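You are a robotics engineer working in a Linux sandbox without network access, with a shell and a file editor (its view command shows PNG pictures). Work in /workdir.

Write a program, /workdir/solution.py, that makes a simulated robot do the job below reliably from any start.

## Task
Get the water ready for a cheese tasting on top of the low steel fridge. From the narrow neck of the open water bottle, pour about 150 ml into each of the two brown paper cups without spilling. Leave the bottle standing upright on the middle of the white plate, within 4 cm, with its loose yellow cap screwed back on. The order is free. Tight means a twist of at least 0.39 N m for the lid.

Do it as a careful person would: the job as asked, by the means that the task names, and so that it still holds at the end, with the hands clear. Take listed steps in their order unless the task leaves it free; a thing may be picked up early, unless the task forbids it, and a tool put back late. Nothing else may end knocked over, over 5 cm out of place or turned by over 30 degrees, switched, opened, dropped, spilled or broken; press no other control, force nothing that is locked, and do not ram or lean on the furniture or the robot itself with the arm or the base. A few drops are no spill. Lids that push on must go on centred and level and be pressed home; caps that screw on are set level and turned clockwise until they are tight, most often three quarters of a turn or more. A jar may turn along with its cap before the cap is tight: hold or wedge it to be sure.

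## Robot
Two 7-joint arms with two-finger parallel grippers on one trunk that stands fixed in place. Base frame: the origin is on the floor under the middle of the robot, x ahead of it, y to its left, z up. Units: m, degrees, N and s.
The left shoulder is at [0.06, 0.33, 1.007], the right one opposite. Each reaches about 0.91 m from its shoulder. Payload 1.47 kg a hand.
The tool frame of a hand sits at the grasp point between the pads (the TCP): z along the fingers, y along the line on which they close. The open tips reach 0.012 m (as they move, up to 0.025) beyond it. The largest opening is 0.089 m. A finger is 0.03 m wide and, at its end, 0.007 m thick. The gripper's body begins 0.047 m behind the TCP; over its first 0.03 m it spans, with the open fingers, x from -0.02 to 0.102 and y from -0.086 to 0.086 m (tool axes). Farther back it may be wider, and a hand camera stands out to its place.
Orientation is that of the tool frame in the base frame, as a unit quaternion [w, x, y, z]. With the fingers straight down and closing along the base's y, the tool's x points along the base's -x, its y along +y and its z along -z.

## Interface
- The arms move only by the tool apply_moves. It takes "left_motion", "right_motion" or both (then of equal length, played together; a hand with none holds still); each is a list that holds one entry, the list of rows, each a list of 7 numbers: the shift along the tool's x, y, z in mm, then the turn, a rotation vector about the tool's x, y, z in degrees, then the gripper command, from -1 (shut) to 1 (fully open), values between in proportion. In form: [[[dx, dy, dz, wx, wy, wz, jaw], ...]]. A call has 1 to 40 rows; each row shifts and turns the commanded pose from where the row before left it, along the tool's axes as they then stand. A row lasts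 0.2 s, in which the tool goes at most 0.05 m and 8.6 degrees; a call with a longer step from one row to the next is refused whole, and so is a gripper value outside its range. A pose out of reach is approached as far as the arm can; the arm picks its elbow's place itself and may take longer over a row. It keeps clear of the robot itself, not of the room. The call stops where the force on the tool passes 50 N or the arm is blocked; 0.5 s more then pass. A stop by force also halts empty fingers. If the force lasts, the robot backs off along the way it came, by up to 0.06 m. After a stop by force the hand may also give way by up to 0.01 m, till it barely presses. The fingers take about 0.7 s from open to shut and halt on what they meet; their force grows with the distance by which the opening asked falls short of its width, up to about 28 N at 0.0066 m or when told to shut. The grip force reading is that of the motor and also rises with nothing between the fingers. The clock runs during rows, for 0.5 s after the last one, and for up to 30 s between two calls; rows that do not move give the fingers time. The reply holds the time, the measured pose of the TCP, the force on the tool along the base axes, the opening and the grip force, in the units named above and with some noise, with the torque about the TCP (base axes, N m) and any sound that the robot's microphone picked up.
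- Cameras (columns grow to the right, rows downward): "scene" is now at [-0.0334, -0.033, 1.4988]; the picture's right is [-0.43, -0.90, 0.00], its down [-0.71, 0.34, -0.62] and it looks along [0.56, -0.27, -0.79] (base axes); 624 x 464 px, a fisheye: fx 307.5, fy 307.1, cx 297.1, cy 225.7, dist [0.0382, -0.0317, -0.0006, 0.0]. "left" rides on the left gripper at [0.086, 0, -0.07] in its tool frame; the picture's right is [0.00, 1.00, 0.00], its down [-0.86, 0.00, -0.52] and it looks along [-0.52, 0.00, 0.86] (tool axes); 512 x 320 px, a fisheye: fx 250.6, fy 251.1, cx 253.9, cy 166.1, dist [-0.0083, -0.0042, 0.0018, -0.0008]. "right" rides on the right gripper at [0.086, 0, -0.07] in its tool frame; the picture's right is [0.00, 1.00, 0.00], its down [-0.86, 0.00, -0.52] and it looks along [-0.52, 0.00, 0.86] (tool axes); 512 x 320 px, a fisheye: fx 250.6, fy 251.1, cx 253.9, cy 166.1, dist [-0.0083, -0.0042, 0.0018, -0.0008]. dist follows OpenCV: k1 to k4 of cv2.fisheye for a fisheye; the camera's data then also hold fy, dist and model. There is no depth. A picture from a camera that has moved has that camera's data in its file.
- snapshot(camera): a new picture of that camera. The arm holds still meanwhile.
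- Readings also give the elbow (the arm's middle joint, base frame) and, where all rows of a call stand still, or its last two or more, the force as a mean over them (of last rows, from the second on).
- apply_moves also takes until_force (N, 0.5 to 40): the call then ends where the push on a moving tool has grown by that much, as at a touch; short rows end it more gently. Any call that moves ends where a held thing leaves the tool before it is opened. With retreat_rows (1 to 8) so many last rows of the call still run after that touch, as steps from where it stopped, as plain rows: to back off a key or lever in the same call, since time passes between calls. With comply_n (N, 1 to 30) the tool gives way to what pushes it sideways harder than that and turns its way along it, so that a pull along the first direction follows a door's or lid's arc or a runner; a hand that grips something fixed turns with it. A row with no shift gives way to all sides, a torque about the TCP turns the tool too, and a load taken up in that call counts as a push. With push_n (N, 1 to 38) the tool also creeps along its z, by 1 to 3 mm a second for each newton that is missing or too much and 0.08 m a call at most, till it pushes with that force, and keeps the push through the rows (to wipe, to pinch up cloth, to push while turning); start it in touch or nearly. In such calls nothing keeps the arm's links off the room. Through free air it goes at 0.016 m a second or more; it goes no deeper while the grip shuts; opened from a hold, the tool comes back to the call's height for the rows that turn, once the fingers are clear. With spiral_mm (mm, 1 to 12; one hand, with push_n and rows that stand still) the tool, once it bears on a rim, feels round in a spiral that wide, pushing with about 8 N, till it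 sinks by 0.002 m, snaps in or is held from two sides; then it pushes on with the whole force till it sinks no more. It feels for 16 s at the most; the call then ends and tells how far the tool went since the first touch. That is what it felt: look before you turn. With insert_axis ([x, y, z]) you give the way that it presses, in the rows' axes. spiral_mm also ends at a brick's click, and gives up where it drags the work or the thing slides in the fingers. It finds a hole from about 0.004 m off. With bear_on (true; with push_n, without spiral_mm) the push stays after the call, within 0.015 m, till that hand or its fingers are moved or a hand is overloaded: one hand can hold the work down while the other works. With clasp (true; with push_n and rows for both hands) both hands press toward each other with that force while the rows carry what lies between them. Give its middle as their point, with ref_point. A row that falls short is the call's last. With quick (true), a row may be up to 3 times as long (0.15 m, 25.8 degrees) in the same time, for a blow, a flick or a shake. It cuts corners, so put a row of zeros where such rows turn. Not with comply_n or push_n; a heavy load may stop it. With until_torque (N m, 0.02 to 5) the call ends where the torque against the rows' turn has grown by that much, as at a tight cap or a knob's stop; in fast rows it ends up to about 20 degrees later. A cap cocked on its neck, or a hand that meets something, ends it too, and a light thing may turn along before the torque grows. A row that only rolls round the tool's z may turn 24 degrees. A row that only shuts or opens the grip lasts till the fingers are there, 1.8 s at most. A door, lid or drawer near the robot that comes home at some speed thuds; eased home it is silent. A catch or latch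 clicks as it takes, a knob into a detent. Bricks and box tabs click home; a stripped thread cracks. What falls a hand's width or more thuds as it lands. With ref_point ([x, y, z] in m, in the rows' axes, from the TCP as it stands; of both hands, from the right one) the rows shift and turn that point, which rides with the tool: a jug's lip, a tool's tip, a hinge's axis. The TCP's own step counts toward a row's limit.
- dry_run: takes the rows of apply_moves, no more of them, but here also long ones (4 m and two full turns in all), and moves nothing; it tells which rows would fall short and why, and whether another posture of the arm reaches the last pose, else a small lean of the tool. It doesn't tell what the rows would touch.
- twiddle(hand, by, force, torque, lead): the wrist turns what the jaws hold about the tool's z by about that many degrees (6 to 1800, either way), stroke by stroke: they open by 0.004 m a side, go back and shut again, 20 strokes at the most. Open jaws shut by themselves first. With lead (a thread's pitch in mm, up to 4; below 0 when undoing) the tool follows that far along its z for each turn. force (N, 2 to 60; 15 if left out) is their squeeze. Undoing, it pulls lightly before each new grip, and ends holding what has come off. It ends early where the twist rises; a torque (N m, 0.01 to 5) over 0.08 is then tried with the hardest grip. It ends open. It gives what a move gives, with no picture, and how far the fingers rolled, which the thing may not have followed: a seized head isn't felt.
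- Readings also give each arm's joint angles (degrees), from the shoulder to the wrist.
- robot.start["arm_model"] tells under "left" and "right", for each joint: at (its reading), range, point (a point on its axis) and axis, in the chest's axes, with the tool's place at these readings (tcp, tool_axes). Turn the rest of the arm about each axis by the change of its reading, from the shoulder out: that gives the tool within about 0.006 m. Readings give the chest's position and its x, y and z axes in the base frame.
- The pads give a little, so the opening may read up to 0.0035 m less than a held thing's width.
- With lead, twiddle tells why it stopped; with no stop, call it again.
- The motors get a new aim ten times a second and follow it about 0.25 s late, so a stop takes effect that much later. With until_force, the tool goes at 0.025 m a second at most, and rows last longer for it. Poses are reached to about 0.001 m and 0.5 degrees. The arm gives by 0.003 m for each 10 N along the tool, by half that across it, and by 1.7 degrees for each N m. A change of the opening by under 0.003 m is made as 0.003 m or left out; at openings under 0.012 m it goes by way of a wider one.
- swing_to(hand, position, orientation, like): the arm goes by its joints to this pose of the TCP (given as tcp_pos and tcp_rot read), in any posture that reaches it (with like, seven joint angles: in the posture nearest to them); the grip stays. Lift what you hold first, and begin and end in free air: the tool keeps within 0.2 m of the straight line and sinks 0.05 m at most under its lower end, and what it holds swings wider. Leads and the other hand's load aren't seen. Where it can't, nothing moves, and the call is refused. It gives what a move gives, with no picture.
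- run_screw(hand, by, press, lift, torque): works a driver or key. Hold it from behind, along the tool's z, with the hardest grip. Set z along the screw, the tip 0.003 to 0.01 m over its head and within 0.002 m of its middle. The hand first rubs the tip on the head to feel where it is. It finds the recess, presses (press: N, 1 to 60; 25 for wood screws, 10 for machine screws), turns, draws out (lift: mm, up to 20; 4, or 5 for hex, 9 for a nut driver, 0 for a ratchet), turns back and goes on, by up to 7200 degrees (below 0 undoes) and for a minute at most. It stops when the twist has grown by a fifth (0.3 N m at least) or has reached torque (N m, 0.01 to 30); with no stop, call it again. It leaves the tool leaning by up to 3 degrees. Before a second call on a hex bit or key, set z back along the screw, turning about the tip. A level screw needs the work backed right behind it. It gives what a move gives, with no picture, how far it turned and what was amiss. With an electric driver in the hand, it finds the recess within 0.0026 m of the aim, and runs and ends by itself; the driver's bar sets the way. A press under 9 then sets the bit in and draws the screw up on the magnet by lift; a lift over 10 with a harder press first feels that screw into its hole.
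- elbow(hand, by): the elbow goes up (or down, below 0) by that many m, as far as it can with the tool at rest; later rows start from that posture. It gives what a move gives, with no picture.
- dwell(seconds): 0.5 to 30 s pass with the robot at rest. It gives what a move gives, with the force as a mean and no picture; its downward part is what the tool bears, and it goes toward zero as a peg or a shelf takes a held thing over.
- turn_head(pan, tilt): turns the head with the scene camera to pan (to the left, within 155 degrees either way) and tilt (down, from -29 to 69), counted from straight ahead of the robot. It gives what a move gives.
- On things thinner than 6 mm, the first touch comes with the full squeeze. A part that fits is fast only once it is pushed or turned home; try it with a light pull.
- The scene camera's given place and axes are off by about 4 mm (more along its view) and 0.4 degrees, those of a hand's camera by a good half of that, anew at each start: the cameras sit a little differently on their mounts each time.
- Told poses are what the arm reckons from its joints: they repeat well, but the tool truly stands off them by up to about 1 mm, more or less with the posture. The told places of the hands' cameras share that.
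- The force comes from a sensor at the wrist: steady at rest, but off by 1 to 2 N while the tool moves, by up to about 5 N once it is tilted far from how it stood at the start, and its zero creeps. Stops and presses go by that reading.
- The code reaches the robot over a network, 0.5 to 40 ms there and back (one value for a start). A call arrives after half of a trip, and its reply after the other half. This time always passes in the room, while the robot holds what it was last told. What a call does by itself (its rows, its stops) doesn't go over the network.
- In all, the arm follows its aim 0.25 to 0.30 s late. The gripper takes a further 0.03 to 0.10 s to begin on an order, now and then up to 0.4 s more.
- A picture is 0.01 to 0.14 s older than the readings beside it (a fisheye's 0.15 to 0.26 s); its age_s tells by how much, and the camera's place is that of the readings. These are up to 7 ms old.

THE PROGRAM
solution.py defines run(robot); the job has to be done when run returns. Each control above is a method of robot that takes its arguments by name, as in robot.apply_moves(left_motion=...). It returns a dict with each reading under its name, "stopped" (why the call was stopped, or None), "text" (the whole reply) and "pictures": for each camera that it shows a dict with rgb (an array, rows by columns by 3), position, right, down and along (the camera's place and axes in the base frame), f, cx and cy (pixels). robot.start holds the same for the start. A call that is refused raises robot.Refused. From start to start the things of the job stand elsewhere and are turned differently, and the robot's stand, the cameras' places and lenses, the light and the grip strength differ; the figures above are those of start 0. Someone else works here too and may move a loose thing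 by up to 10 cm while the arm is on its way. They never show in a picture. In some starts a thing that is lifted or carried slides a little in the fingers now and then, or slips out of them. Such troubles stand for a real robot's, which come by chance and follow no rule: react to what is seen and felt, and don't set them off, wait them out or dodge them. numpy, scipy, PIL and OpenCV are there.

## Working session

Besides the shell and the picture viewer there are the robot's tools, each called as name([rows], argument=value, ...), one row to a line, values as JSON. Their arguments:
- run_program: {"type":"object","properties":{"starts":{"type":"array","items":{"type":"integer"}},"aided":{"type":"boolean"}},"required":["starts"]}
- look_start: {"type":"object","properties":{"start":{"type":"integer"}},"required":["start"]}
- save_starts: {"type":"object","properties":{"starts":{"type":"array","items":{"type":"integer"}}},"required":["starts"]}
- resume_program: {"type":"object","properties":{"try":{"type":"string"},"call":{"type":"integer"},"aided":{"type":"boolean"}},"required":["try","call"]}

Start 0 reads:
clock: 0.0
left_tcp_pos: [0.379, 0.0998, 1.1936]
left_tcp_rot: [-0.001, 0.0, 1.0, 0.0]
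left_contact_force: [0.0, 0.0, 0.0]
left_moment: [0.0, 0.0, 0.0]
left_grip_width: 0.0887
left_finger_force: 0.0
left_joint angles: [50.0, -11.6, -11.8, 91.3, -2.4, 100.1, -141.9]
left_elbow: [0.0631, 0.344, 1.304]
right_tcp_pos: [0.293, -0.1282, 1.3098]
right_tcp_rot: [-0.001, -0.001, 1.0, 0.0]
right_contact_force: [0.0, 0.0, 0.0]
right_moment: [0.0, 0.0, 0.0]
right_grip_width: 0.0887
right_finger_force: 0.1
right_joint angles: [40.2, -12.4, 0.5, 69.3, 0.2, 123.2, -139.3]
right_elbow: [0.051, -0.3371, 1.3041]
chest position: [-0.0001, 0.0001, 1.0071]
chest axes: [[1.0, -0.0002, 0.0], [0.0002, 1.0, 0.0], [0.0, 0.0, 1.0]]
head pan, tilt: [-25.7, 51.8]
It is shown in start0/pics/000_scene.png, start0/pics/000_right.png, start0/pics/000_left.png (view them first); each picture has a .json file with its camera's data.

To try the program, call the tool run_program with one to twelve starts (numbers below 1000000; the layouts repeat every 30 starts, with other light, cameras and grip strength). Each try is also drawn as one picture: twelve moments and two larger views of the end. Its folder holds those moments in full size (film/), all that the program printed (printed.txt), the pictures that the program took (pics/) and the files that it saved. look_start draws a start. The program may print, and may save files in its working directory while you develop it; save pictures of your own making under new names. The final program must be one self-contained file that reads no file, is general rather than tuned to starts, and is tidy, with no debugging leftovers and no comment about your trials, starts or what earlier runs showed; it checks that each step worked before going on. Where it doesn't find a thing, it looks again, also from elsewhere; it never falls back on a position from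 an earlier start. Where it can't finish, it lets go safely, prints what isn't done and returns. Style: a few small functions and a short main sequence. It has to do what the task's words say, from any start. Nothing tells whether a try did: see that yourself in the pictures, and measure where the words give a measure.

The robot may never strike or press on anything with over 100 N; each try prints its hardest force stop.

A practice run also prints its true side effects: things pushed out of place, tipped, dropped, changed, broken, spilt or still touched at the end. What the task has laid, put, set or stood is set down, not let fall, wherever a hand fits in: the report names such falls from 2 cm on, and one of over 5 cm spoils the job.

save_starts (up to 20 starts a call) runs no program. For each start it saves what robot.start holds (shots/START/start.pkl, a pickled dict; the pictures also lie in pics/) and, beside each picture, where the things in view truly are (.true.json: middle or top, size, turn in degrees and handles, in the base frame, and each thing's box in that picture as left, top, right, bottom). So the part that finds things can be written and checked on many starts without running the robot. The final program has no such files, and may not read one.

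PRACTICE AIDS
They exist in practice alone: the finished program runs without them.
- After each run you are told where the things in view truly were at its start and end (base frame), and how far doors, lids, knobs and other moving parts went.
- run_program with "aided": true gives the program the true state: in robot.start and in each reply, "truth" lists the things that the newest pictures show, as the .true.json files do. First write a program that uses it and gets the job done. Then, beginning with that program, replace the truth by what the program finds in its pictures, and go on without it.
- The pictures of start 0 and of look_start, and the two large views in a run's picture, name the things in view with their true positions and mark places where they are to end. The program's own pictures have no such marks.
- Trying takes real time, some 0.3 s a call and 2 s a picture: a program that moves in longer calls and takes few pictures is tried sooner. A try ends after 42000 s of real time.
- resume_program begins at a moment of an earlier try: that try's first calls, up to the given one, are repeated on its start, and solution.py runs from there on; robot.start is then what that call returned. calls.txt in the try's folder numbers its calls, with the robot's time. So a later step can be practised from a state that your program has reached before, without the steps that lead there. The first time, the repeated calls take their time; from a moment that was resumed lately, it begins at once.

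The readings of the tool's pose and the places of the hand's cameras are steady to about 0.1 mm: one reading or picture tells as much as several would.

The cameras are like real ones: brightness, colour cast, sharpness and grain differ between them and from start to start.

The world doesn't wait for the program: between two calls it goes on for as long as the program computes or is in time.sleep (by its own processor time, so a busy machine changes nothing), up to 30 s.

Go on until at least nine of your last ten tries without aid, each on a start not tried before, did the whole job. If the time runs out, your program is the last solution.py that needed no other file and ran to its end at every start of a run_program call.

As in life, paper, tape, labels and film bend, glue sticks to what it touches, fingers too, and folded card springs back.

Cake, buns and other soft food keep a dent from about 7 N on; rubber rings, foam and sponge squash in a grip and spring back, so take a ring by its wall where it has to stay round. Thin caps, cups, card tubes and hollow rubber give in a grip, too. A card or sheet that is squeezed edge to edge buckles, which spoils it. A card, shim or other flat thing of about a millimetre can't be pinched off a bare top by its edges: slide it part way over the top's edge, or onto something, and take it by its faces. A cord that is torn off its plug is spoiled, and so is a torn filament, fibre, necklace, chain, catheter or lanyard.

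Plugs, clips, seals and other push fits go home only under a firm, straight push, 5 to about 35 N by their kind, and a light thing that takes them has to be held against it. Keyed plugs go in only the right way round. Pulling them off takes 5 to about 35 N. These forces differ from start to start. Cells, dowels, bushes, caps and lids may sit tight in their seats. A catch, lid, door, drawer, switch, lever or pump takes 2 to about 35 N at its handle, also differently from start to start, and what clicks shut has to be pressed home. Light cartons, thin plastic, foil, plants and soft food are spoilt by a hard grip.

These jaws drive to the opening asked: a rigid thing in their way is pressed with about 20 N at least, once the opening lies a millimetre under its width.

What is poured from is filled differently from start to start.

```bash
cd /workdir; ls -laR . | head -50; cat start0/pics/*.json; nproc; free -g; python3 -c "import cv2, scipy, numpy; print(cv2.__version__, scipy.__version__, numpy.__version__)"; python3 --version
```

```text
.:
total 16
drwxr-xr-x  4 agent agent 4096 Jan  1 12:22 .
drwxr-xr-x 22 root  root  4096 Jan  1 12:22 ..
drwxr-xr-x  2 agent agent 4096 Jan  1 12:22 pics
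drwxr-xr-x  3 agent agent 4096 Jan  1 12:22 start0

./pics:
total 8
drwxr-xr-x 2 agent agent 4096 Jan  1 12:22 .
drwxr-xr-x 4 agent agent 4096 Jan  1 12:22 ..

./start0:
total 12
drwxr-xr-x 3 agent agent 4096 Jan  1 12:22 .
drwxr-xr-x 4 agent agent 4096 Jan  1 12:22 ..
drwxr-xr-x 2 agent agent 4096 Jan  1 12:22 pics

./start0/pics:
total 772
drwxr-xr-x 2 agent agent   4096 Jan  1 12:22 .
drwxr-xr-x 3 agent agent   4096 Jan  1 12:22 ..
-rw-r--r-- 1 agent agent    269 Jan  1  1970 000_left.json
-rw-r--r-- 1 agent agent 195638 Jan  1  1970 000_left.png
-rw-r--r-- 1 agent agent    276 Jan  1  1970 000_right.json
-rw-r--r-- 1 agent agent 200161 Jan  1  1970 000_right.png
-rw-r--r-- 1 agent agent    273 Jan  1  1970 000_scene.json
-rw-r--r-- 1 agent agent 370113 Jan  1  1970 000_scene.png
{"position": [0.2935, 0.0991, 1.2645], "right": [0.0009, 1.0, -0.0015], "down": [0.8566, 0.0, 0.516], "along": [0.516, -0.0017, -0.8566], "f": 250.6, "cx": 253.9, "cy": 166.1, "fy": 251.1, "dist": [-0.0083, -0.0042, 0.0018, -0.0008], "model": "fisheye", "age_s": 0.185}{"position": [0.2067, -0.1284, 1.3797], "right": [-0.0007, 1.0, -0.0017], "down": [0.8568, 0.0013, 0.5156], "along": [0.5156, -0.0011, -0.8568], "f": 250.6, "cx": 253.9, "cy": 166.1, "fy": 251.1, "dist": [-0.0083, -0.0042, 0.0018, -0.0008], "model": "fisheye", "age_s": 0.214}{"position": [-0.0334, -0.033, 1.4988], "right": [-0.434, -0.9009, 0.0], "down": [-0.7076, 0.3409, -0.6189], "along": [0.5576, -0.2686, -0.7854], "f": 307.5, "cx": 297.1, "cy": 225.7, "fy": 307.1, "dist": [0.0382, -0.0317, -0.0006, 0.0], "model": "fisheye", "age_s": 0.211}2
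               total        used        free      shared  buff/cache   available
Mem:               3           0           3           0           0           3
Swap:              0           0           0
4.12.0 1.16.1 2.3.5
Python 3.13.15
```

View /workdir/start0/pics/000_scene.png

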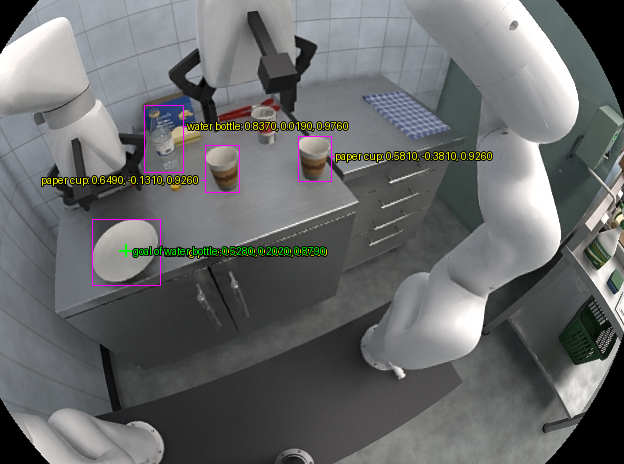

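View /workdir/start0/pics/000_right.png

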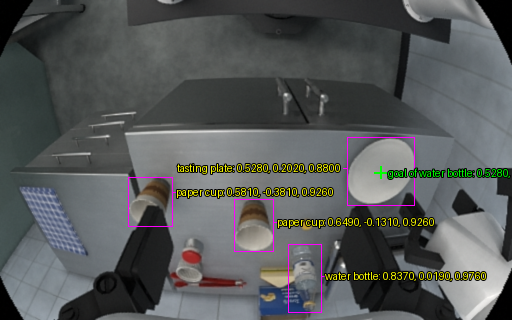

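View /workdir/start0/pics/000_left.png

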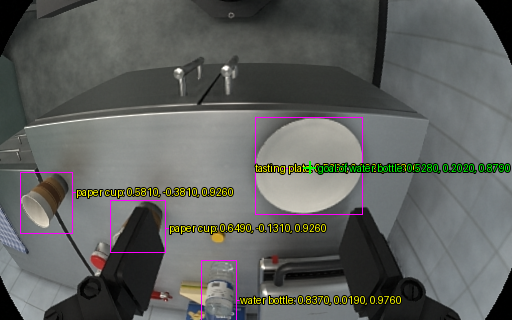

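save_starts(starts=[0,1,2,3,4,5,6,7,8,9,10,11,12,13,14,15,16,17,18,19])

```text
shots/0: start.pkl, pics/000_scene.true.json, pics/000_right.true.json, pics/000_left.true.json
shots/1: start.pkl, pics/000_scene.true.json, pics/000_right.true.json, pics/000_left.true.json
shots/2: start.pkl, pics/000_scene.true.json, pics/000_right.true.json, pics/000_left.true.json
shots/3: start.pkl, pics/000_scene.true.json, pics/000_right.true.json, pics/000_left.true.json
shots/4: start.pkl, pics/000_scene.true.json, pics/000_right.true.json, pics/000_left.true.json
shots/5: start.pkl, pics/000_scene.true.json, pics/000_right.true.json, pics/000_left.true.json
shots/6: start.pkl, pics/000_scene.true.json, pics/000_right.true.json, pics/000_left.true.json
shots/7: start.pkl, pics/000_scene.true.json, pics/000_right.true.json, pics/000_left.true.json
shots/8: start.pkl, pics/000_scene.true.json, pics/000_right.true.json, pics/000_left.true.json
shots/9: start.pkl, pics/000_scene.true.json, pics/000_right.true.json, pics/000_left.true.json
shots/10: start.pkl, pics/000_scene.true.json, pics/000_right.true.json, pics/000_left.true.json
shots/11: start.pkl, pics/000_scene.true.json, pics/000_right.true.json, pics/000_left.true.json
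shots/12: start.pkl, pics/000_scene.true.json, pics/000_right.true.json, pics/000_left.true.json
shots/13: start.pkl, pics/000_scene.true.json, pics/000_right.true.json, pics/000_left.true.json
shots/14: start.pkl, pics/000_scene.true.json, pics/000_right.true.json, pics/000_left.true.json
shots/15: start.pkl, pics/000_scene.true.json, pics/000_right.true.json, pics/000_left.true.json
shots/16: start.pkl, pics/000_scene.true.json, pics/000_right.true.json, pics/000_left.true.json
shots/17: start.pkl, pics/000_scene.true.json, pics/000_right.true.json, pics/000_left.true.json
shots/18: start.pkl, pics/000_scene.true.json, pics/000_right.true.json, pics/000_left.true.json
shots/19: start.pkl, pics/000_scene.true.json, pics/000_right.true.json, pics/000_left.true.json
```

save_starts(starts=[20,21,22,23,24,25,26,27,28,29])

```text
shots/20: start.pkl, pics/000_scene.true.json, pics/000_right.true.json, pics/000_left.true.json
shots/21: start.pkl, pics/000_scene.true.json, pics/000_right.true.json, pics/000_left.true.json
shots/22: start.pkl, pics/000_scene.true.json, pics/000_right.true.json, pics/000_left.true.json
shots/23: start.pkl, pics/000_scene.true.json, pics/000_right.true.json, pics/000_left.true.json
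shots/24: start.pkl, pics/000_scene.true.json, pics/000_right.true.json, pics/000_left.true.json
shots/25: start.pkl, pics/000_scene.true.json, pics/000_right.true.json, pics/000_left.true.json
shots/26: start.pkl, pics/000_scene.true.json, pics/000_right.true.json, pics/000_left.true.json
shots/27: start.pkl, pics/000_scene.true.json, pics/000_right.true.json, pics/000_left.true.json
shots/28: start.pkl, pics/000_scene.true.json, pics/000_right.true.json, pics/000_left.true.json
shots/29: start.pkl, pics/000_scene.true.json, pics/000_right.true.json, pics/000_left.true.json
```

```bash
cd /workdir; ls -R shots/0; cat shots/0/pics/000_scene.true.json; echo; cat shots/0/pics/000_left.true.json; echo; python3 -c "
import pickle
d=pickle.load(open('shots/0/start.pkl','rb'))
for k,v in d.items():
    if k=='pictures':
        for c,p in v.items(): print(c,{a:(b if a!='rgb' else b.shape) for a,b in p.items()})
    else: print(repr(k),v)
"
```

```text
shots/0:
pics
start.pkl

shots/0/pics:
000_left.json
000_left.png
000_left.true.json
000_right.json
000_right.png
000_right.true.json
000_scene.json
000_scene.png
000_scene.true.json
{"time_s": 0.0, "things": [{"name": "water bottle", "centre": [0.837, 0.019, 0.976], "size": [0.064, 0.064, 0.213], "yaw": 166.0, "tilt": 0, "foot_top_z": [0.87, 1.083], "box": [144, 105, 183, 172]}, {"name": "paper cup", "centre": [0.649, -0.131, 0.926], "size": [0.09, 0.088, 0.112], "yaw": 106.0, "tilt": 0, "foot_top_z": [0.87, 0.982], "box": [205, 145, 239, 192]}, {"name": "paper cup", "centre": [0.581, -0.381, 0.926], "size": [0.09, 0.088, 0.112], "yaw": 124.0, "tilt": 0, "foot_top_z": [0.87, 0.982], "box": [298, 136, 331, 181]}, {"name": "tasting plate", "centre": [0.528, 0.202, 0.88], "size": [0.2, 0.197, 0.02], "yaw": 163.0, "tilt": 0, "foot_top_z":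 [0.87, 0.89], "box": [92, 219, 160, 285]}]}
{"time_s": 0.0, "things": [{"name": "water bottle", "centre": [0.837, 0.019, 0.976], "size": [0.064, 0.064, 0.213], "yaw": 166.0, "tilt": 0, "foot_top_z": [0.87, 1.083], "box": [201, 260, 236, 336]}, {"name": "paper cup", "centre": [0.649, -0.131, 0.926], "size": [0.09, 0.088, 0.112], "yaw": 106.0, "tilt": 0, "foot_top_z": [0.87, 0.982], "box": [110, 200, 165, 252]}, {"name": "paper cup", "centre": [0.581, -0.381, 0.926], "size": [0.09, 0.088, 0.112], "yaw": 124.0, "tilt": 0, "foot_top_z": [0.87, 0.982], "box": [20, 172, 72, 233]}, {"name": "tasting plate", "centre": [0.528, 0.202, 0.88], "size": [0.2, 0.197, 0.02], "yaw": 163.0, "tilt": 0, "foot_top_z": [0.87, 0.89], "box": [255, 117, 362, 214]}]}
'stopped' None
'text' clock: 0.0
left_tcp_pos: [0.379, 0.0998, 1.1936]
left_tcp_rot: [-0.001, 0.0, 1.0, 0.0]
left_contact_force: [0.0, 0.0, 0.0]
left_moment: [0.0, 0.0, 0.0]
left_grip_width: 0.0887
left_finger_force: 0.0
left_joint angles: [50.0, -11.6, -11.8, 91.3, -2.4, 100.1, -141.9]
left_elbow: [0.0631, 0.344, 1.304]
right_tcp_pos: [0.293, -0.1282, 1.3098]
right_tcp_rot: [-0.001, -0.001, 1.0, 0.0]
right_contact_force: [0.0, 0.0, 0.0]
right_moment: [0.0, 0.0, 0.0]
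right_grip_width: 0.0887
right_finger_force: 0.1
right_joint angles: [40.2, -12.4, 0.5, 69.3, 0.2, 123.2, -139.3]
right_elbow: [0.051, -0.3371, 1.3041]
chest position: [-0.0001, 0.0001, 1.0071]
chest axes: [[1.0, -0.0002, 0.0], [0.0002, 1.0, 0.0], [0.0, 0.0, 1.0]]
head pan, tilt: [-25.7, 51.8]
'clock' 0.0
'left_tcp_pos' [0.379, 0.0998, 1.1936]
'left_tcp_rot' [-0.001, 0.0, 1.0, 0.0]
'left_contact_force' [0.0, 0.0, 0.0]
'left_moment' [0.0, 0.0, 0.0]
'left_grip_width' 0.0887
'left_finger_force' 0.0
'left_joint angles' [50.0, -11.6, -11.8, 91.3, -2.4, 100.1, -141.9]
'left_elbow' [0.0631, 0.344, 1.304]
'right_tcp_pos' [0.293, -0.1282, 1.3098]
'right_tcp_rot' [-0.001, -0.001, 1.0, 0.0]
'right_contact_force' [0.0, 0.0, 0.0]
'right_moment' [0.0, 0.0, 0.0]
'right_grip_width' 0.0887
'right_finger_force' 0.1
'right_joint angles' [40.2, -12.4, 0.5, 69.3, 0.2, 123.2, -139.3]
'right_elbow' [0.051, -0.3371, 1.3041]
'chest position' [-0.0001, 0.0001, 1.0071]
'chest axes' [[1.0, -0.0002, 0.0], [0.0002, 1.0, 0.0], [0.0, 0.0, 1.0]]
'head pan, tilt' [-25.7, 51.8]
scene {'position': array([-0.0334, -0.033 ,  1.4988]), 'right': array([-0.434 , -0.9009,  0.    ]), 'down': array([-0.7076,  0.3409, -0.6189]), 'along': array([ 0.5576, -0.2686, -0.7854]), 'f': 307.5, 'cx': 297.1, 'cy': 225.7, 'fy': 307.1, 'dist': array([ 0.0382, -0.0317, -0.0006,  0.    ]), 'model': 'fisheye', 'age_s': 0.211, 'rgb': (464, 624, 3)}
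right {'position': array([ 0.2067, -0.1284,  1.3797]), 'right': array([-7.0e-04,  1.0e+00, -1.7e-03]), 'down': array([0.8568, 0.0013, 0.5156]), 'along': array([ 0.5156, -0.0011, -0.8568]), 'f': 250.6, 'cx': 253.9, 'cy': 166.1, 'fy': 251.1, 'dist': array([-0.0083, -0.0042,  0.0018, -0.0008]), 'model': 'fisheye', 'age_s': 0.214, 'rgb': (320, 512, 3)}
left {'position': array([0.2935, 0.0991, 1.2645]), 'right': array([ 9.0e-04,  1.0e+00, -1.5e-03]), 'down': array([0.8566, 0.    , 0.516 ]), 'along': array([ 0.516 , -0.0017, -0.8566]), 'f': 250.6, 'cx': 253.9, 'cy': 166.1, 'fy': 251.1, 'dist': array([-0.0083, -0.0042,  0.0018, -0.0008]), 'model': 'fisheye', 'age_s': 0.185, 'rgb': (320, 512, 3)}
'arm_model' {'left': {'at': [50.05, -11.62, -11.8, 91.29, -2.39, 100.14, -141.91], 'range': [[-175.0, 175.0], [-116.0, 118.0], [-175.0, 175.0], [-3.0, 181.0], [-175.0, 175.0], [-95.0, 178.0], [-175.0, 175.0]], 'point': [[0.06, 0.33, 0.0], [0.06, 0.33, 0.0], [0.0221, 0.3752, 0.287], [0.0627, 0.3435, 0.2973], [0.3195, 0.1465, 0.4335], [0.3195, 0.1465, 0.4335], [0.3792, 0.0997, 0.3364]], 'axis': [[0.0, 0.0, -1.0], [0.7666, 0.6421, 0.0], [0.1293, -0.1544, -0.9795], [0.6218, 0.7821, -0.0412], [-0.7752, 0.6071, -0.175], [0.6166, 0.7873, -0.0001], [0.0009, -0.0006, 1.0]], 'slides': [False, False, False, False, False, False, False], 'tcp': [0.3791, 0.0998, 0.1866], 'tool_axes': [[-1.0, -0.0003, 0.0009], [-0.0003, 1.0, 0.0006], [-0.0009, 0.0006, -1.0]]}, 'right': {'at': [40.16, -12.44, 0.51, 69.3, 0.2, 123.19, -139.3], 'range': [[-175.0, 175.0], [-116.0, 118.0], [-175.0, 175.0], [-3.0, 181.0], [-175.0, 175.0], [-95.0, 178.0], [-175.0, 175.0]], 'point': [[0.06, -0.33, 0.0], [0.06, -0.33, 0.0], [0.0118, -0.3707, 0.2861], [0.0506, -0.3373, 0.2974], [0.2357, -0.1777, 0.5496], [0.2357, -0.1777, 0.5496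], [0.2932, -0.128, 0.4525]], 'axis': [[0.0, 0.0, 1.0], [-0.6449, 0.7643, 0.0], [-0.1646, -0.1389, 0.9765], [-0.6516, 0.7586, -0.0019], [0.6345, 0.5464, 0.5466], [-0.653, 0.7574, 0.001], [-0.0014, 0.0001, -1.0]], 'slides': [False, False, False, False, False, False, False], 'tcp': [0.293, -0.128, 0.3027], 'tool_axes': [[-1.0, -0.0013, 0.0014], [-0.0013, 1.0, 0.0001], [-0.0014, 0.0001, -1.0]]}}
```

```bash
cd /workdir; python3 -c "
import pickle,json
for s in range(30):
    d=pickle.load(open(f'shots/{s}/start.pkl','rb'))
    seen={}
    for c in ['scene','left','right']:
        for t in json.load(open(f'shots/{s}/pics/000_{c}.true.json'))['things']:
            seen[(t['name'],tuple(t['centre']))]=t
    print(s,d['left_tcp_pos'],d['right_tcp_pos'],d['head pan, tilt'], d['chest position'])
    for k,t in seen.items(): print('    ',t['name'],t['centre'],t['size'],t['foot_top_z'],t['yaw'],{a:b for a,b in t.items() if a not in ('name','centre','size','foot_top_z','yaw','box','tilt')})
"
mkdir -p view; python3 -c "
import pickle,numpy as np
from PIL import Image, ImageDraw
for g in range(5):
    im=Image.new('RGB',(624*3,464*2))
    for i in range(6):
        s=g*6+i
        d=pickle.load(open(f'shots/{s}/start.pkl','rb'))
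        a=Image.fromarray(d['pictures']['scene']['rgb']); ImageDraw.Draw(a).text((5,5),str(s),fill=(255,255,0))
        im.paste(a,(624*(i%3),464*(i//3)))
    im.save(f'view/scene{g}.png')
"
```

```text
0 [0.379, 0.0998, 1.1936] [0.293, -0.1282, 1.3098] [-25.7, 51.8] [-0.0001, 0.0001, 1.0071]
     water bottle [0.837, 0.019, 0.976] [0.064, 0.064, 0.213] [0.87, 1.083] 166.0 {}
     paper cup [0.649, -0.131, 0.926] [0.09, 0.088, 0.112] [0.87, 0.982] 106.0 {}
     paper cup [0.581, -0.381, 0.926] [0.09, 0.088, 0.112] [0.87, 0.982] 124.0 {}
     tasting plate [0.528, 0.202, 0.88] [0.2, 0.197, 0.02] [0.87, 0.89] 163.0 {}
1 [0.3382, 0.1972, 1.2419] [0.3626, -0.1484, 1.2536] [7.1, 32.2] [-0.0, -0.0, 1.0071]
     water bottle [0.522, 0.086, 0.976] [0.064, 0.064, 0.213] [0.87, 1.083] -18.0 {}
     paper cup [0.663, 0.03, 0.926] [0.09, 0.088, 0.112] [0.87, 0.982] -153.0 {}
     paper cup [0.459, -0.28, 0.926] [0.09, 0.088, 0.112] [0.87, 0.982] -147.0 {}
     tasting plate [0.463, 0.288, 0.88] [0.2, 0.197, 0.02] [0.87, 0.89] 163.0 {}Traceback (most recent call last):
  File "<string>", line 10, in <module>
    for k,t in seen.items(): print('    ',t['name'],t['centre'],t['size'],t['foot_top_z'],t['yaw'],{a:b for a,b in t.items() if a not in ('name','centre','size','foot_top_z','yaw','box','tilt')})
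                                                                ~^^^^^^^^
KeyError: 'size'
```

View /workdir/view/scene0.png

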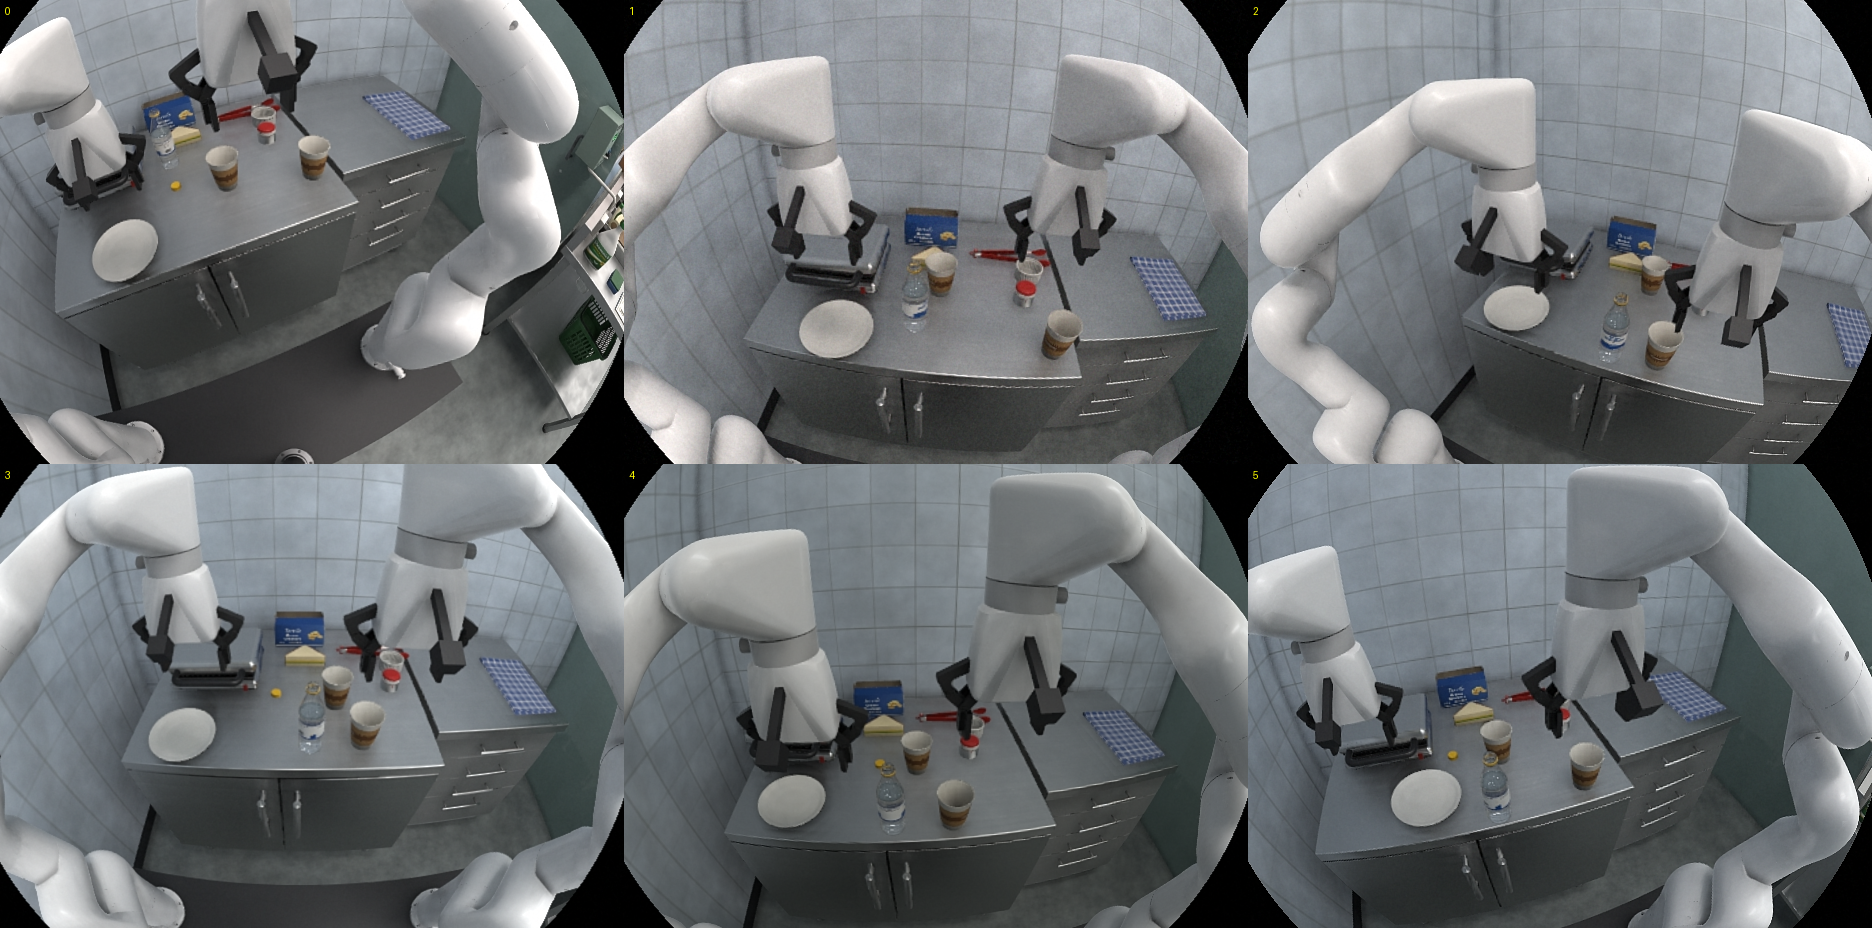

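```bash
cd /workdir; python3 -c "
import pickle,json
for s in range(30):
    d=pickle.load(open(f'shots/{s}/start.pkl','rb'))
    seen={}
    for c in ['scene','left','right']:
        for t in json.load(open(f'shots/{s}/pics/000_{c}.true.json'))['things']:
            seen[(t['name'],tuple(t.get('centre',[])))]=t
    print(s,[round(x,2) for x in d['left_tcp_pos']],[round(x,2) for x in d['right_tcp_pos']],d['head pan, tilt'])
    out=[]
    for k,t in seen.items():
        if 'size' in t: out.append(t['name'].split()[-1]+str(t['centre'][:2])+str(t['foot_top_z'][0]))
        else: out.append(str(t))
    print('    ',' '.join(out))
"
```

```text
0 [0.38, 0.1, 1.19] [0.29, -0.13, 1.31] [-25.7, 51.8]
     bottle[0.837, 0.019]0.87 cup[0.649, -0.131]0.87 cup[0.581, -0.381]0.87 plate[0.528, 0.202]0.87
1 [0.34, 0.2, 1.24] [0.36, -0.15, 1.25] [7.1, 32.2]
     bottle[0.522, 0.086]0.87 cup[0.663, 0.03]0.87 cup[0.459, -0.28]0.87 plate[0.463, 0.288]0.87 {'name': 'sandwich press switch', 'centre': [0.601, 0.25, 0.898], 'handles': [[0.599, 0.25, 0.891]], 'moves': 'turns', 'axis': [0.0, -1.0, 0.0], 'pivot': [0.603, 0.25, 0.898], 'now': -7.0, 'shut_open': [-7.0, 7.0], 'box': [409, 187, 417, 196]} {'name': 'dial', 'centre': [0.642, -0.22, 0.918], 'moves': 'turns', 'axis': [0.0, 0.0, -1.0], 'pivot': [0.642, -0.22, 0.909], 'now': 0.0, 'shut_open': [0.0, 355.0], 'box': [206, 198, 236, 226]}
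2 [0.31, 0.24, 1.25] [0.31, -0.06, 1.24] [24.9, 27.6]
     bottle[0.522, 0.099]0.87 cup[0.843, 0.045]0.87 cup[0.543, -0.026]0.87 plate[0.572, 0.407]0.87
3 [0.36, 0.16, 1.25] [0.29, -0.14, 1.29] [0.4, 40.4]
     bottle[0.504, -0.033]0.87 cup[0.669, -0.113]0.87 cup[0.515, -0.175]0.87 plate[0.523, 0.328]0.87
4 [0.3, 0.12, 1.26] [0.29, -0.13, 1.31] [-4.1, 28.3]
     bottle[0.474, 0.03]0.87 cup[0.691, -0.044]0.87 cup[0.479, -0.124]0.87 plate[0.548, 0.316]0.87
5 [0.37, 0.13, 1.25] [0.26, -0.19, 1.3] [-19.3, 32.1]
     bottle[0.46, -0.073]0.87 cup[0.665, -0.12]0.87 cup[0.491, -0.321]0.87 plate[0.556, 0.111]0.87
6 [0.32, 0.23, 1.27] [0.3, -0.1, 1.29] [-10.4, 40.3]
     bottle[0.578, 0.118]0.87 cup[0.666, -0.088]0.87 cup[0.504, -0.03]0.87 plate[0.527, 0.284]0.87
7 [0.34, 0.2, 1.25] [0.29, -0.12, 1.29] [-7.5, 36.3]
     bottle[0.767, -0.015]0.87 cup[0.536, -0.03]0.87 cup[0.612, -0.256]0.87 plate[0.535, 0.416]0.87
8 [0.29, 0.14, 1.28] [0.3, -0.12, 1.26] [-3.1, 23.6]
     bottle[0.677, -0.016]0.87 cup[0.8, -0.124]0.87 cup[0.538, -0.093]0.87 plate[0.526, 0.241]0.87
9 [0.32, 0.22, 1.28] [0.31, -0.07, 1.27] [20.2, 56.0]
     bottle[0.493, 0.186]0.87 cup[0.691, -0.08]0.87 cup[0.511, -0.326]0.87 plate[0.551, 0.369]0.87
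10 [0.31, 0.07, 1.26] [0.29, -0.13, 1.31] [-8.5, 48.4]
     bottle[0.508, -0.08]0.87 cup[0.688, -0.132]0.87 cup[0.527, -0.231]0.87 plate[0.551, 0.242]0.87
11 [0.35, 0.18, 1.22] [0.3, -0.12, 1.31] [3.9, 49.1]
     bottle[0.59, 0.052]0.87 cup[0.574, -0.058]0.87 cup[0.507, -0.295]0.87 plate[0.505, 0.322]0.87
12 [0.31, 0.08, 1.25] [0.34, -0.2, 1.24] [-10.0, 28.0]
     bottle[0.432, -0.007]0.87 cup[0.624, -0.363]0.87 cup[0.417, -0.13]0.87 plate[0.485, 0.242]0.87
13 [0.35, 0.17, 1.25] [0.3, -0.11, 1.28] [-10.6, 32.0]
     bottle[0.695, 0.029]0.87 cup[0.732, -0.25]0.87 cup[0.709, -0.111]0.87 plate[0.596, 0.265]0.87
14 [0.3, 0.12, 1.28] [0.37, -0.14, 1.24] [-14.7, 60.2]
     bottle[0.564, 0.118]0.87 cup[0.643, -0.275]0.87 cup[0.531, -0.26]0.87 plate[0.511, 0.3]0.87
15 [0.29, 0.13, 1.3] [0.34, -0.19, 1.24] [25.9, 59.4]
     bottle[0.667, -0.043]0.87 cup[0.811, -0.175]0.87 cup[0.487, -0.198]0.87 plate[0.532, 0.341]0.87
16 [0.35, 0.17, 1.19] [0.28, -0.15, 1.29] [19.1, 52.3]
     bottle[0.527, -0.084]0.87 cup[0.696, -0.126]0.87 cup[0.474, -0.247]0.87 plate[0.563, 0.296]0.87
17 [0.36, 0.15, 1.22] [0.36, -0.16, 1.22] [-8.3, 49.5]
     bottle[0.546, -0.045]0.87 cup[0.751, -0.078]0.87 cup[0.438, -0.077]0.87 plate[0.59, 0.37]0.87
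18 [0.37, 0.14, 1.23] [0.29, -0.14, 1.31] [-4.3, 49.1]
     bottle[0.622, -0.07]0.87 cup[0.741, -0.043]0.87 cup[0.537, -0.209]0.87 plate[0.532, 0.369]0.87
19 [0.38, 0.1, 1.23] [0.29, -0.14, 1.27] [10.1, 51.7]
     bottle[0.592, -0.065]0.87 cup[0.735, -0.054]0.87 cup[0.464, -0.361]0.87 plate[0.533, 0.3]0.87
20 [0.36, 0.15, 1.25] [0.36, -0.15, 1.22] [-17.2, 58.4]
     bottle[0.472, -0.06]0.87 cup[0.602, 0.026]0.87 cup[0.534, -0.206]0.87 plate[0.58, 0.201]0.87
21 [0.36, 0.15, 1.25] [0.29, -0.14, 1.31] [18.8, 45.6]
     bottle[0.771, 0.097]0.87 cup[0.713, -0.092]0.87 cup[0.579, -0.325]0.87 plate[0.525, 0.287]0.87
22 [0.36, 0.16, 1.23] [0.3, -0.12, 1.28] [-12.0, 52.8]
     bottle[0.474, 0.054]0.87 cup[0.755, -0.132]0.87 cup[0.48, -0.064]0.87 plate[0.461, 0.3]0.87 {'name': 'sandwich press switch', 'centre': [0.61, 0.25, 0.898], 'handles': [[0.608, 0.25, 0.891]], 'moves': 'turns', 'axis': [0.0, -1.0, 0.0], 'pivot': [0.612, 0.25, 0.898], 'now': -7.0, 'shut_open': [-7.0, 7.0], 'box': [386, 202, 394, 210]}
23 [0.28, 0.16, 1.28] [0.39, -0.07, 1.19] [19.2, 48.6]
     bottle[0.503, 0.077]0.87 cup[0.728, 0.161]0.87 cup[0.472, -0.176]0.87 plate[0.545, 0.389]0.87
24 [0.41, 0.22, 1.23] [0.38, -0.11, 1.22] [14.0, 39.9]
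     bottle[0.472, 0.148]0.87 cup[0.562, -0.035]0.87 cup[0.623, -0.342]0.87 plate[0.534, 0.319]0.87 {'name': 'sandwich press switch', 'centre': [0.659, 0.256, 0.898], 'handles': [[0.657, 0.256, 0.891]], 'moves': 'turns', 'axis': [0.0, -1.0, 0.0], 'pivot': [0.661, 0.256, 0.898], 'now': -7.0, 'shut_open': [-7.0, 7.0], 'box': [400, 208, 408, 216]}
25 [0.34, 0.19, 1.22] [0.31, -0.07, 1.24] [15.3, 25.7]
     bottle[0.485, 0.099]0.87 cup[0.684, -0.028]0.87 cup[0.509, -0.147]0.87 plate[0.526, 0.309]0.87
26 [0.3, 0.11, 1.3] [0.35, -0.17, 1.26] [14.1, 63.4]
     bottle[0.425, 0.034]0.87 cup[0.585, -0.372]0.87 cup[0.431, -0.303]0.87 plate[0.538, 0.229]0.87
27 [0.38, 0.11, 1.22] [0.35, -0.18, 1.22] [14.6, 25.7]
     bottle[0.501, -0.085]0.87 cup[0.843, -0.182]0.87 cup[0.702, -0.107]0.87 plate[0.539, 0.343]0.87
28 [0.31, 0.07, 1.27] [0.28, -0.16, 1.3] [-0.4, 48.3]
     bottle[0.496, -0.189]0.87 cup[0.622, -0.14]0.87 cup[0.526, -0.36]0.87 plate[0.484, 0.309]0.87
29 [0.3, 0.12, 1.28] [0.3, -0.11, 1.26] [-3.8, 37.3]
     bottle[0.806, 0.078]0.87 cup[0.842, -0.044]0.87 cup[0.556, -0.268]0.87 plate[0.539, 0.383]0.87
```

View /workdir/view/scene1.png

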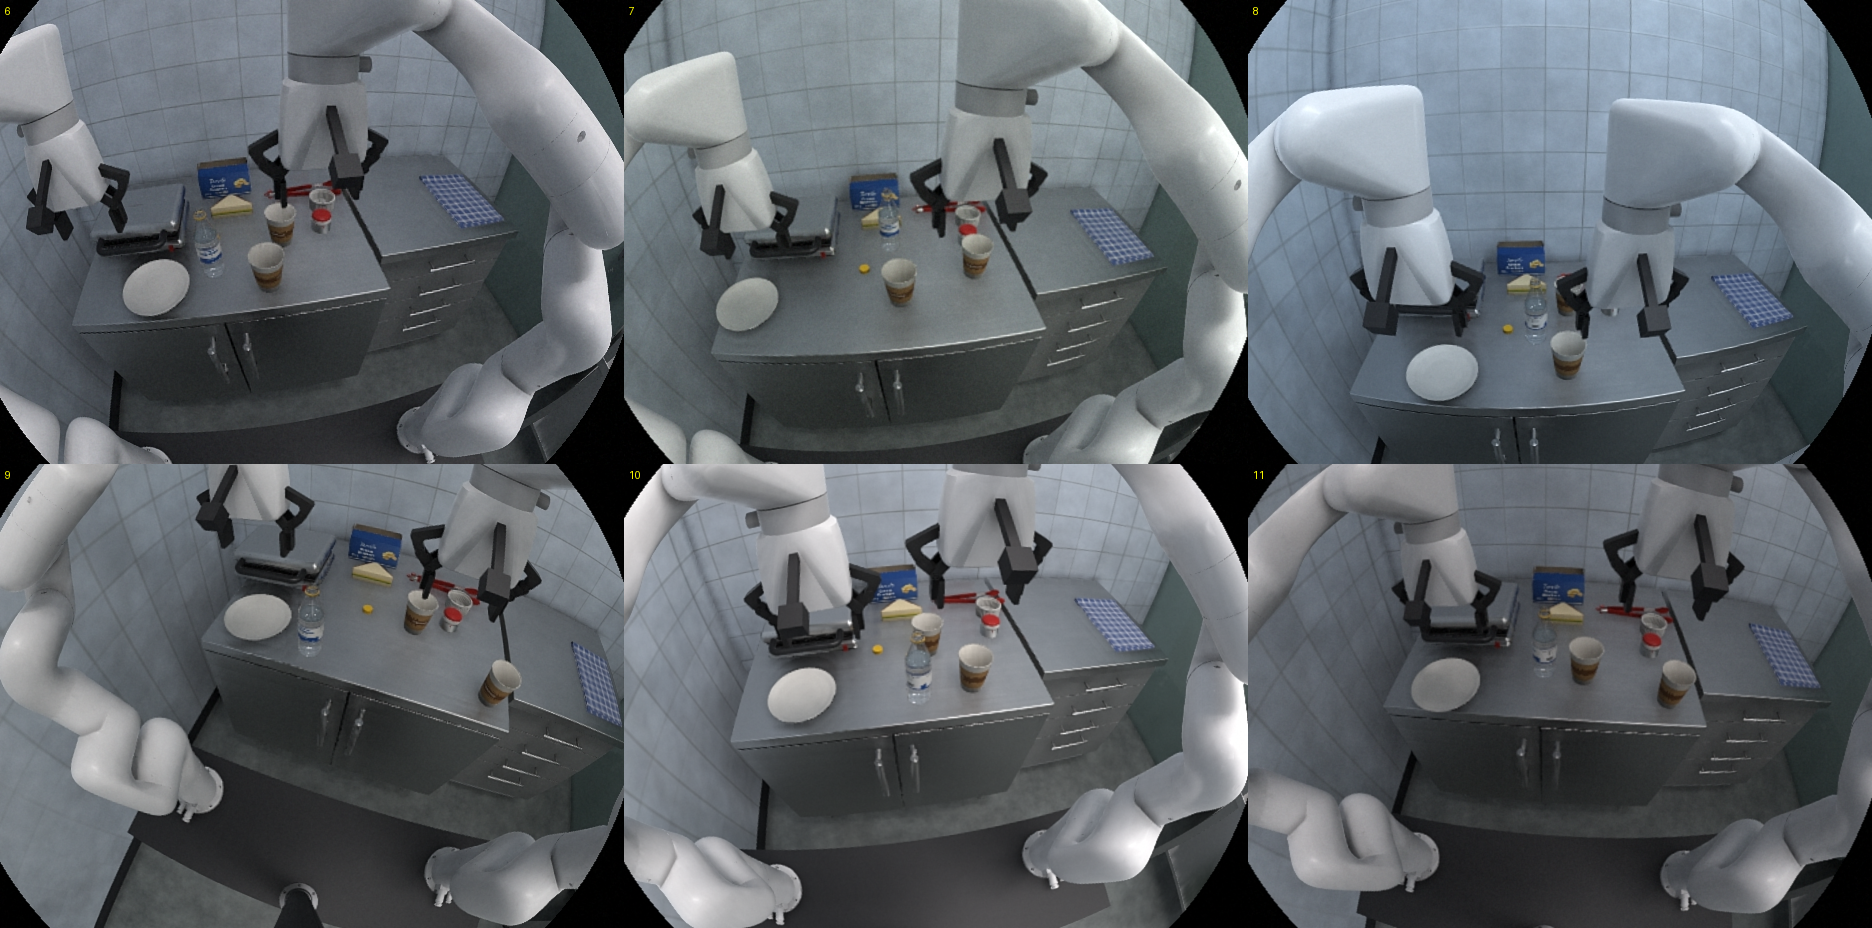

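```bash
cd /workdir; python3 -c "
import pickle,numpy as np,json
from PIL import Image, ImageDraw
im=Image.new('RGB',(1800,1000))
i=0
for s in [1,3,4,9,10,12,20,24,26,28]:
    d=pickle.load(open(f'shots/{s}/start.pkl','rb'))
    t=[t for t in json.load(open(f'shots/{s}/pics/000_scene.true.json'))['things'] if t['name']=='water bottle'][0]
    l,tp,r,b=t['box']; cx,cy=(l+r)//2,(tp+b)//2
    a=Image.fromarray(d['pictures']['scene']['rgb']).crop((cx-36,cy-50,cx+36,cy+50)).resize((360,500),Image.BICUBIC)
    im.paste(a,(360*(i%5),500*(i//5))); i+=1
im.save('view/bottles.png')
im=Image.new('RGB',(512*3,320*4))
for i,s in enumerate([1,3,4,9,10,12]):
    d=pickle.load(open(f'shots/{s}/start.pkl','rb'))
    for j,c in enumerate(['left','right']):
        k=2*i+j
        im.paste(Image.fromarray(d['pictures'][c]['rgb']),(512*(k%3),320*(k//3)))
im.save('view/hands.png')
"
```

```text
(no output)
```

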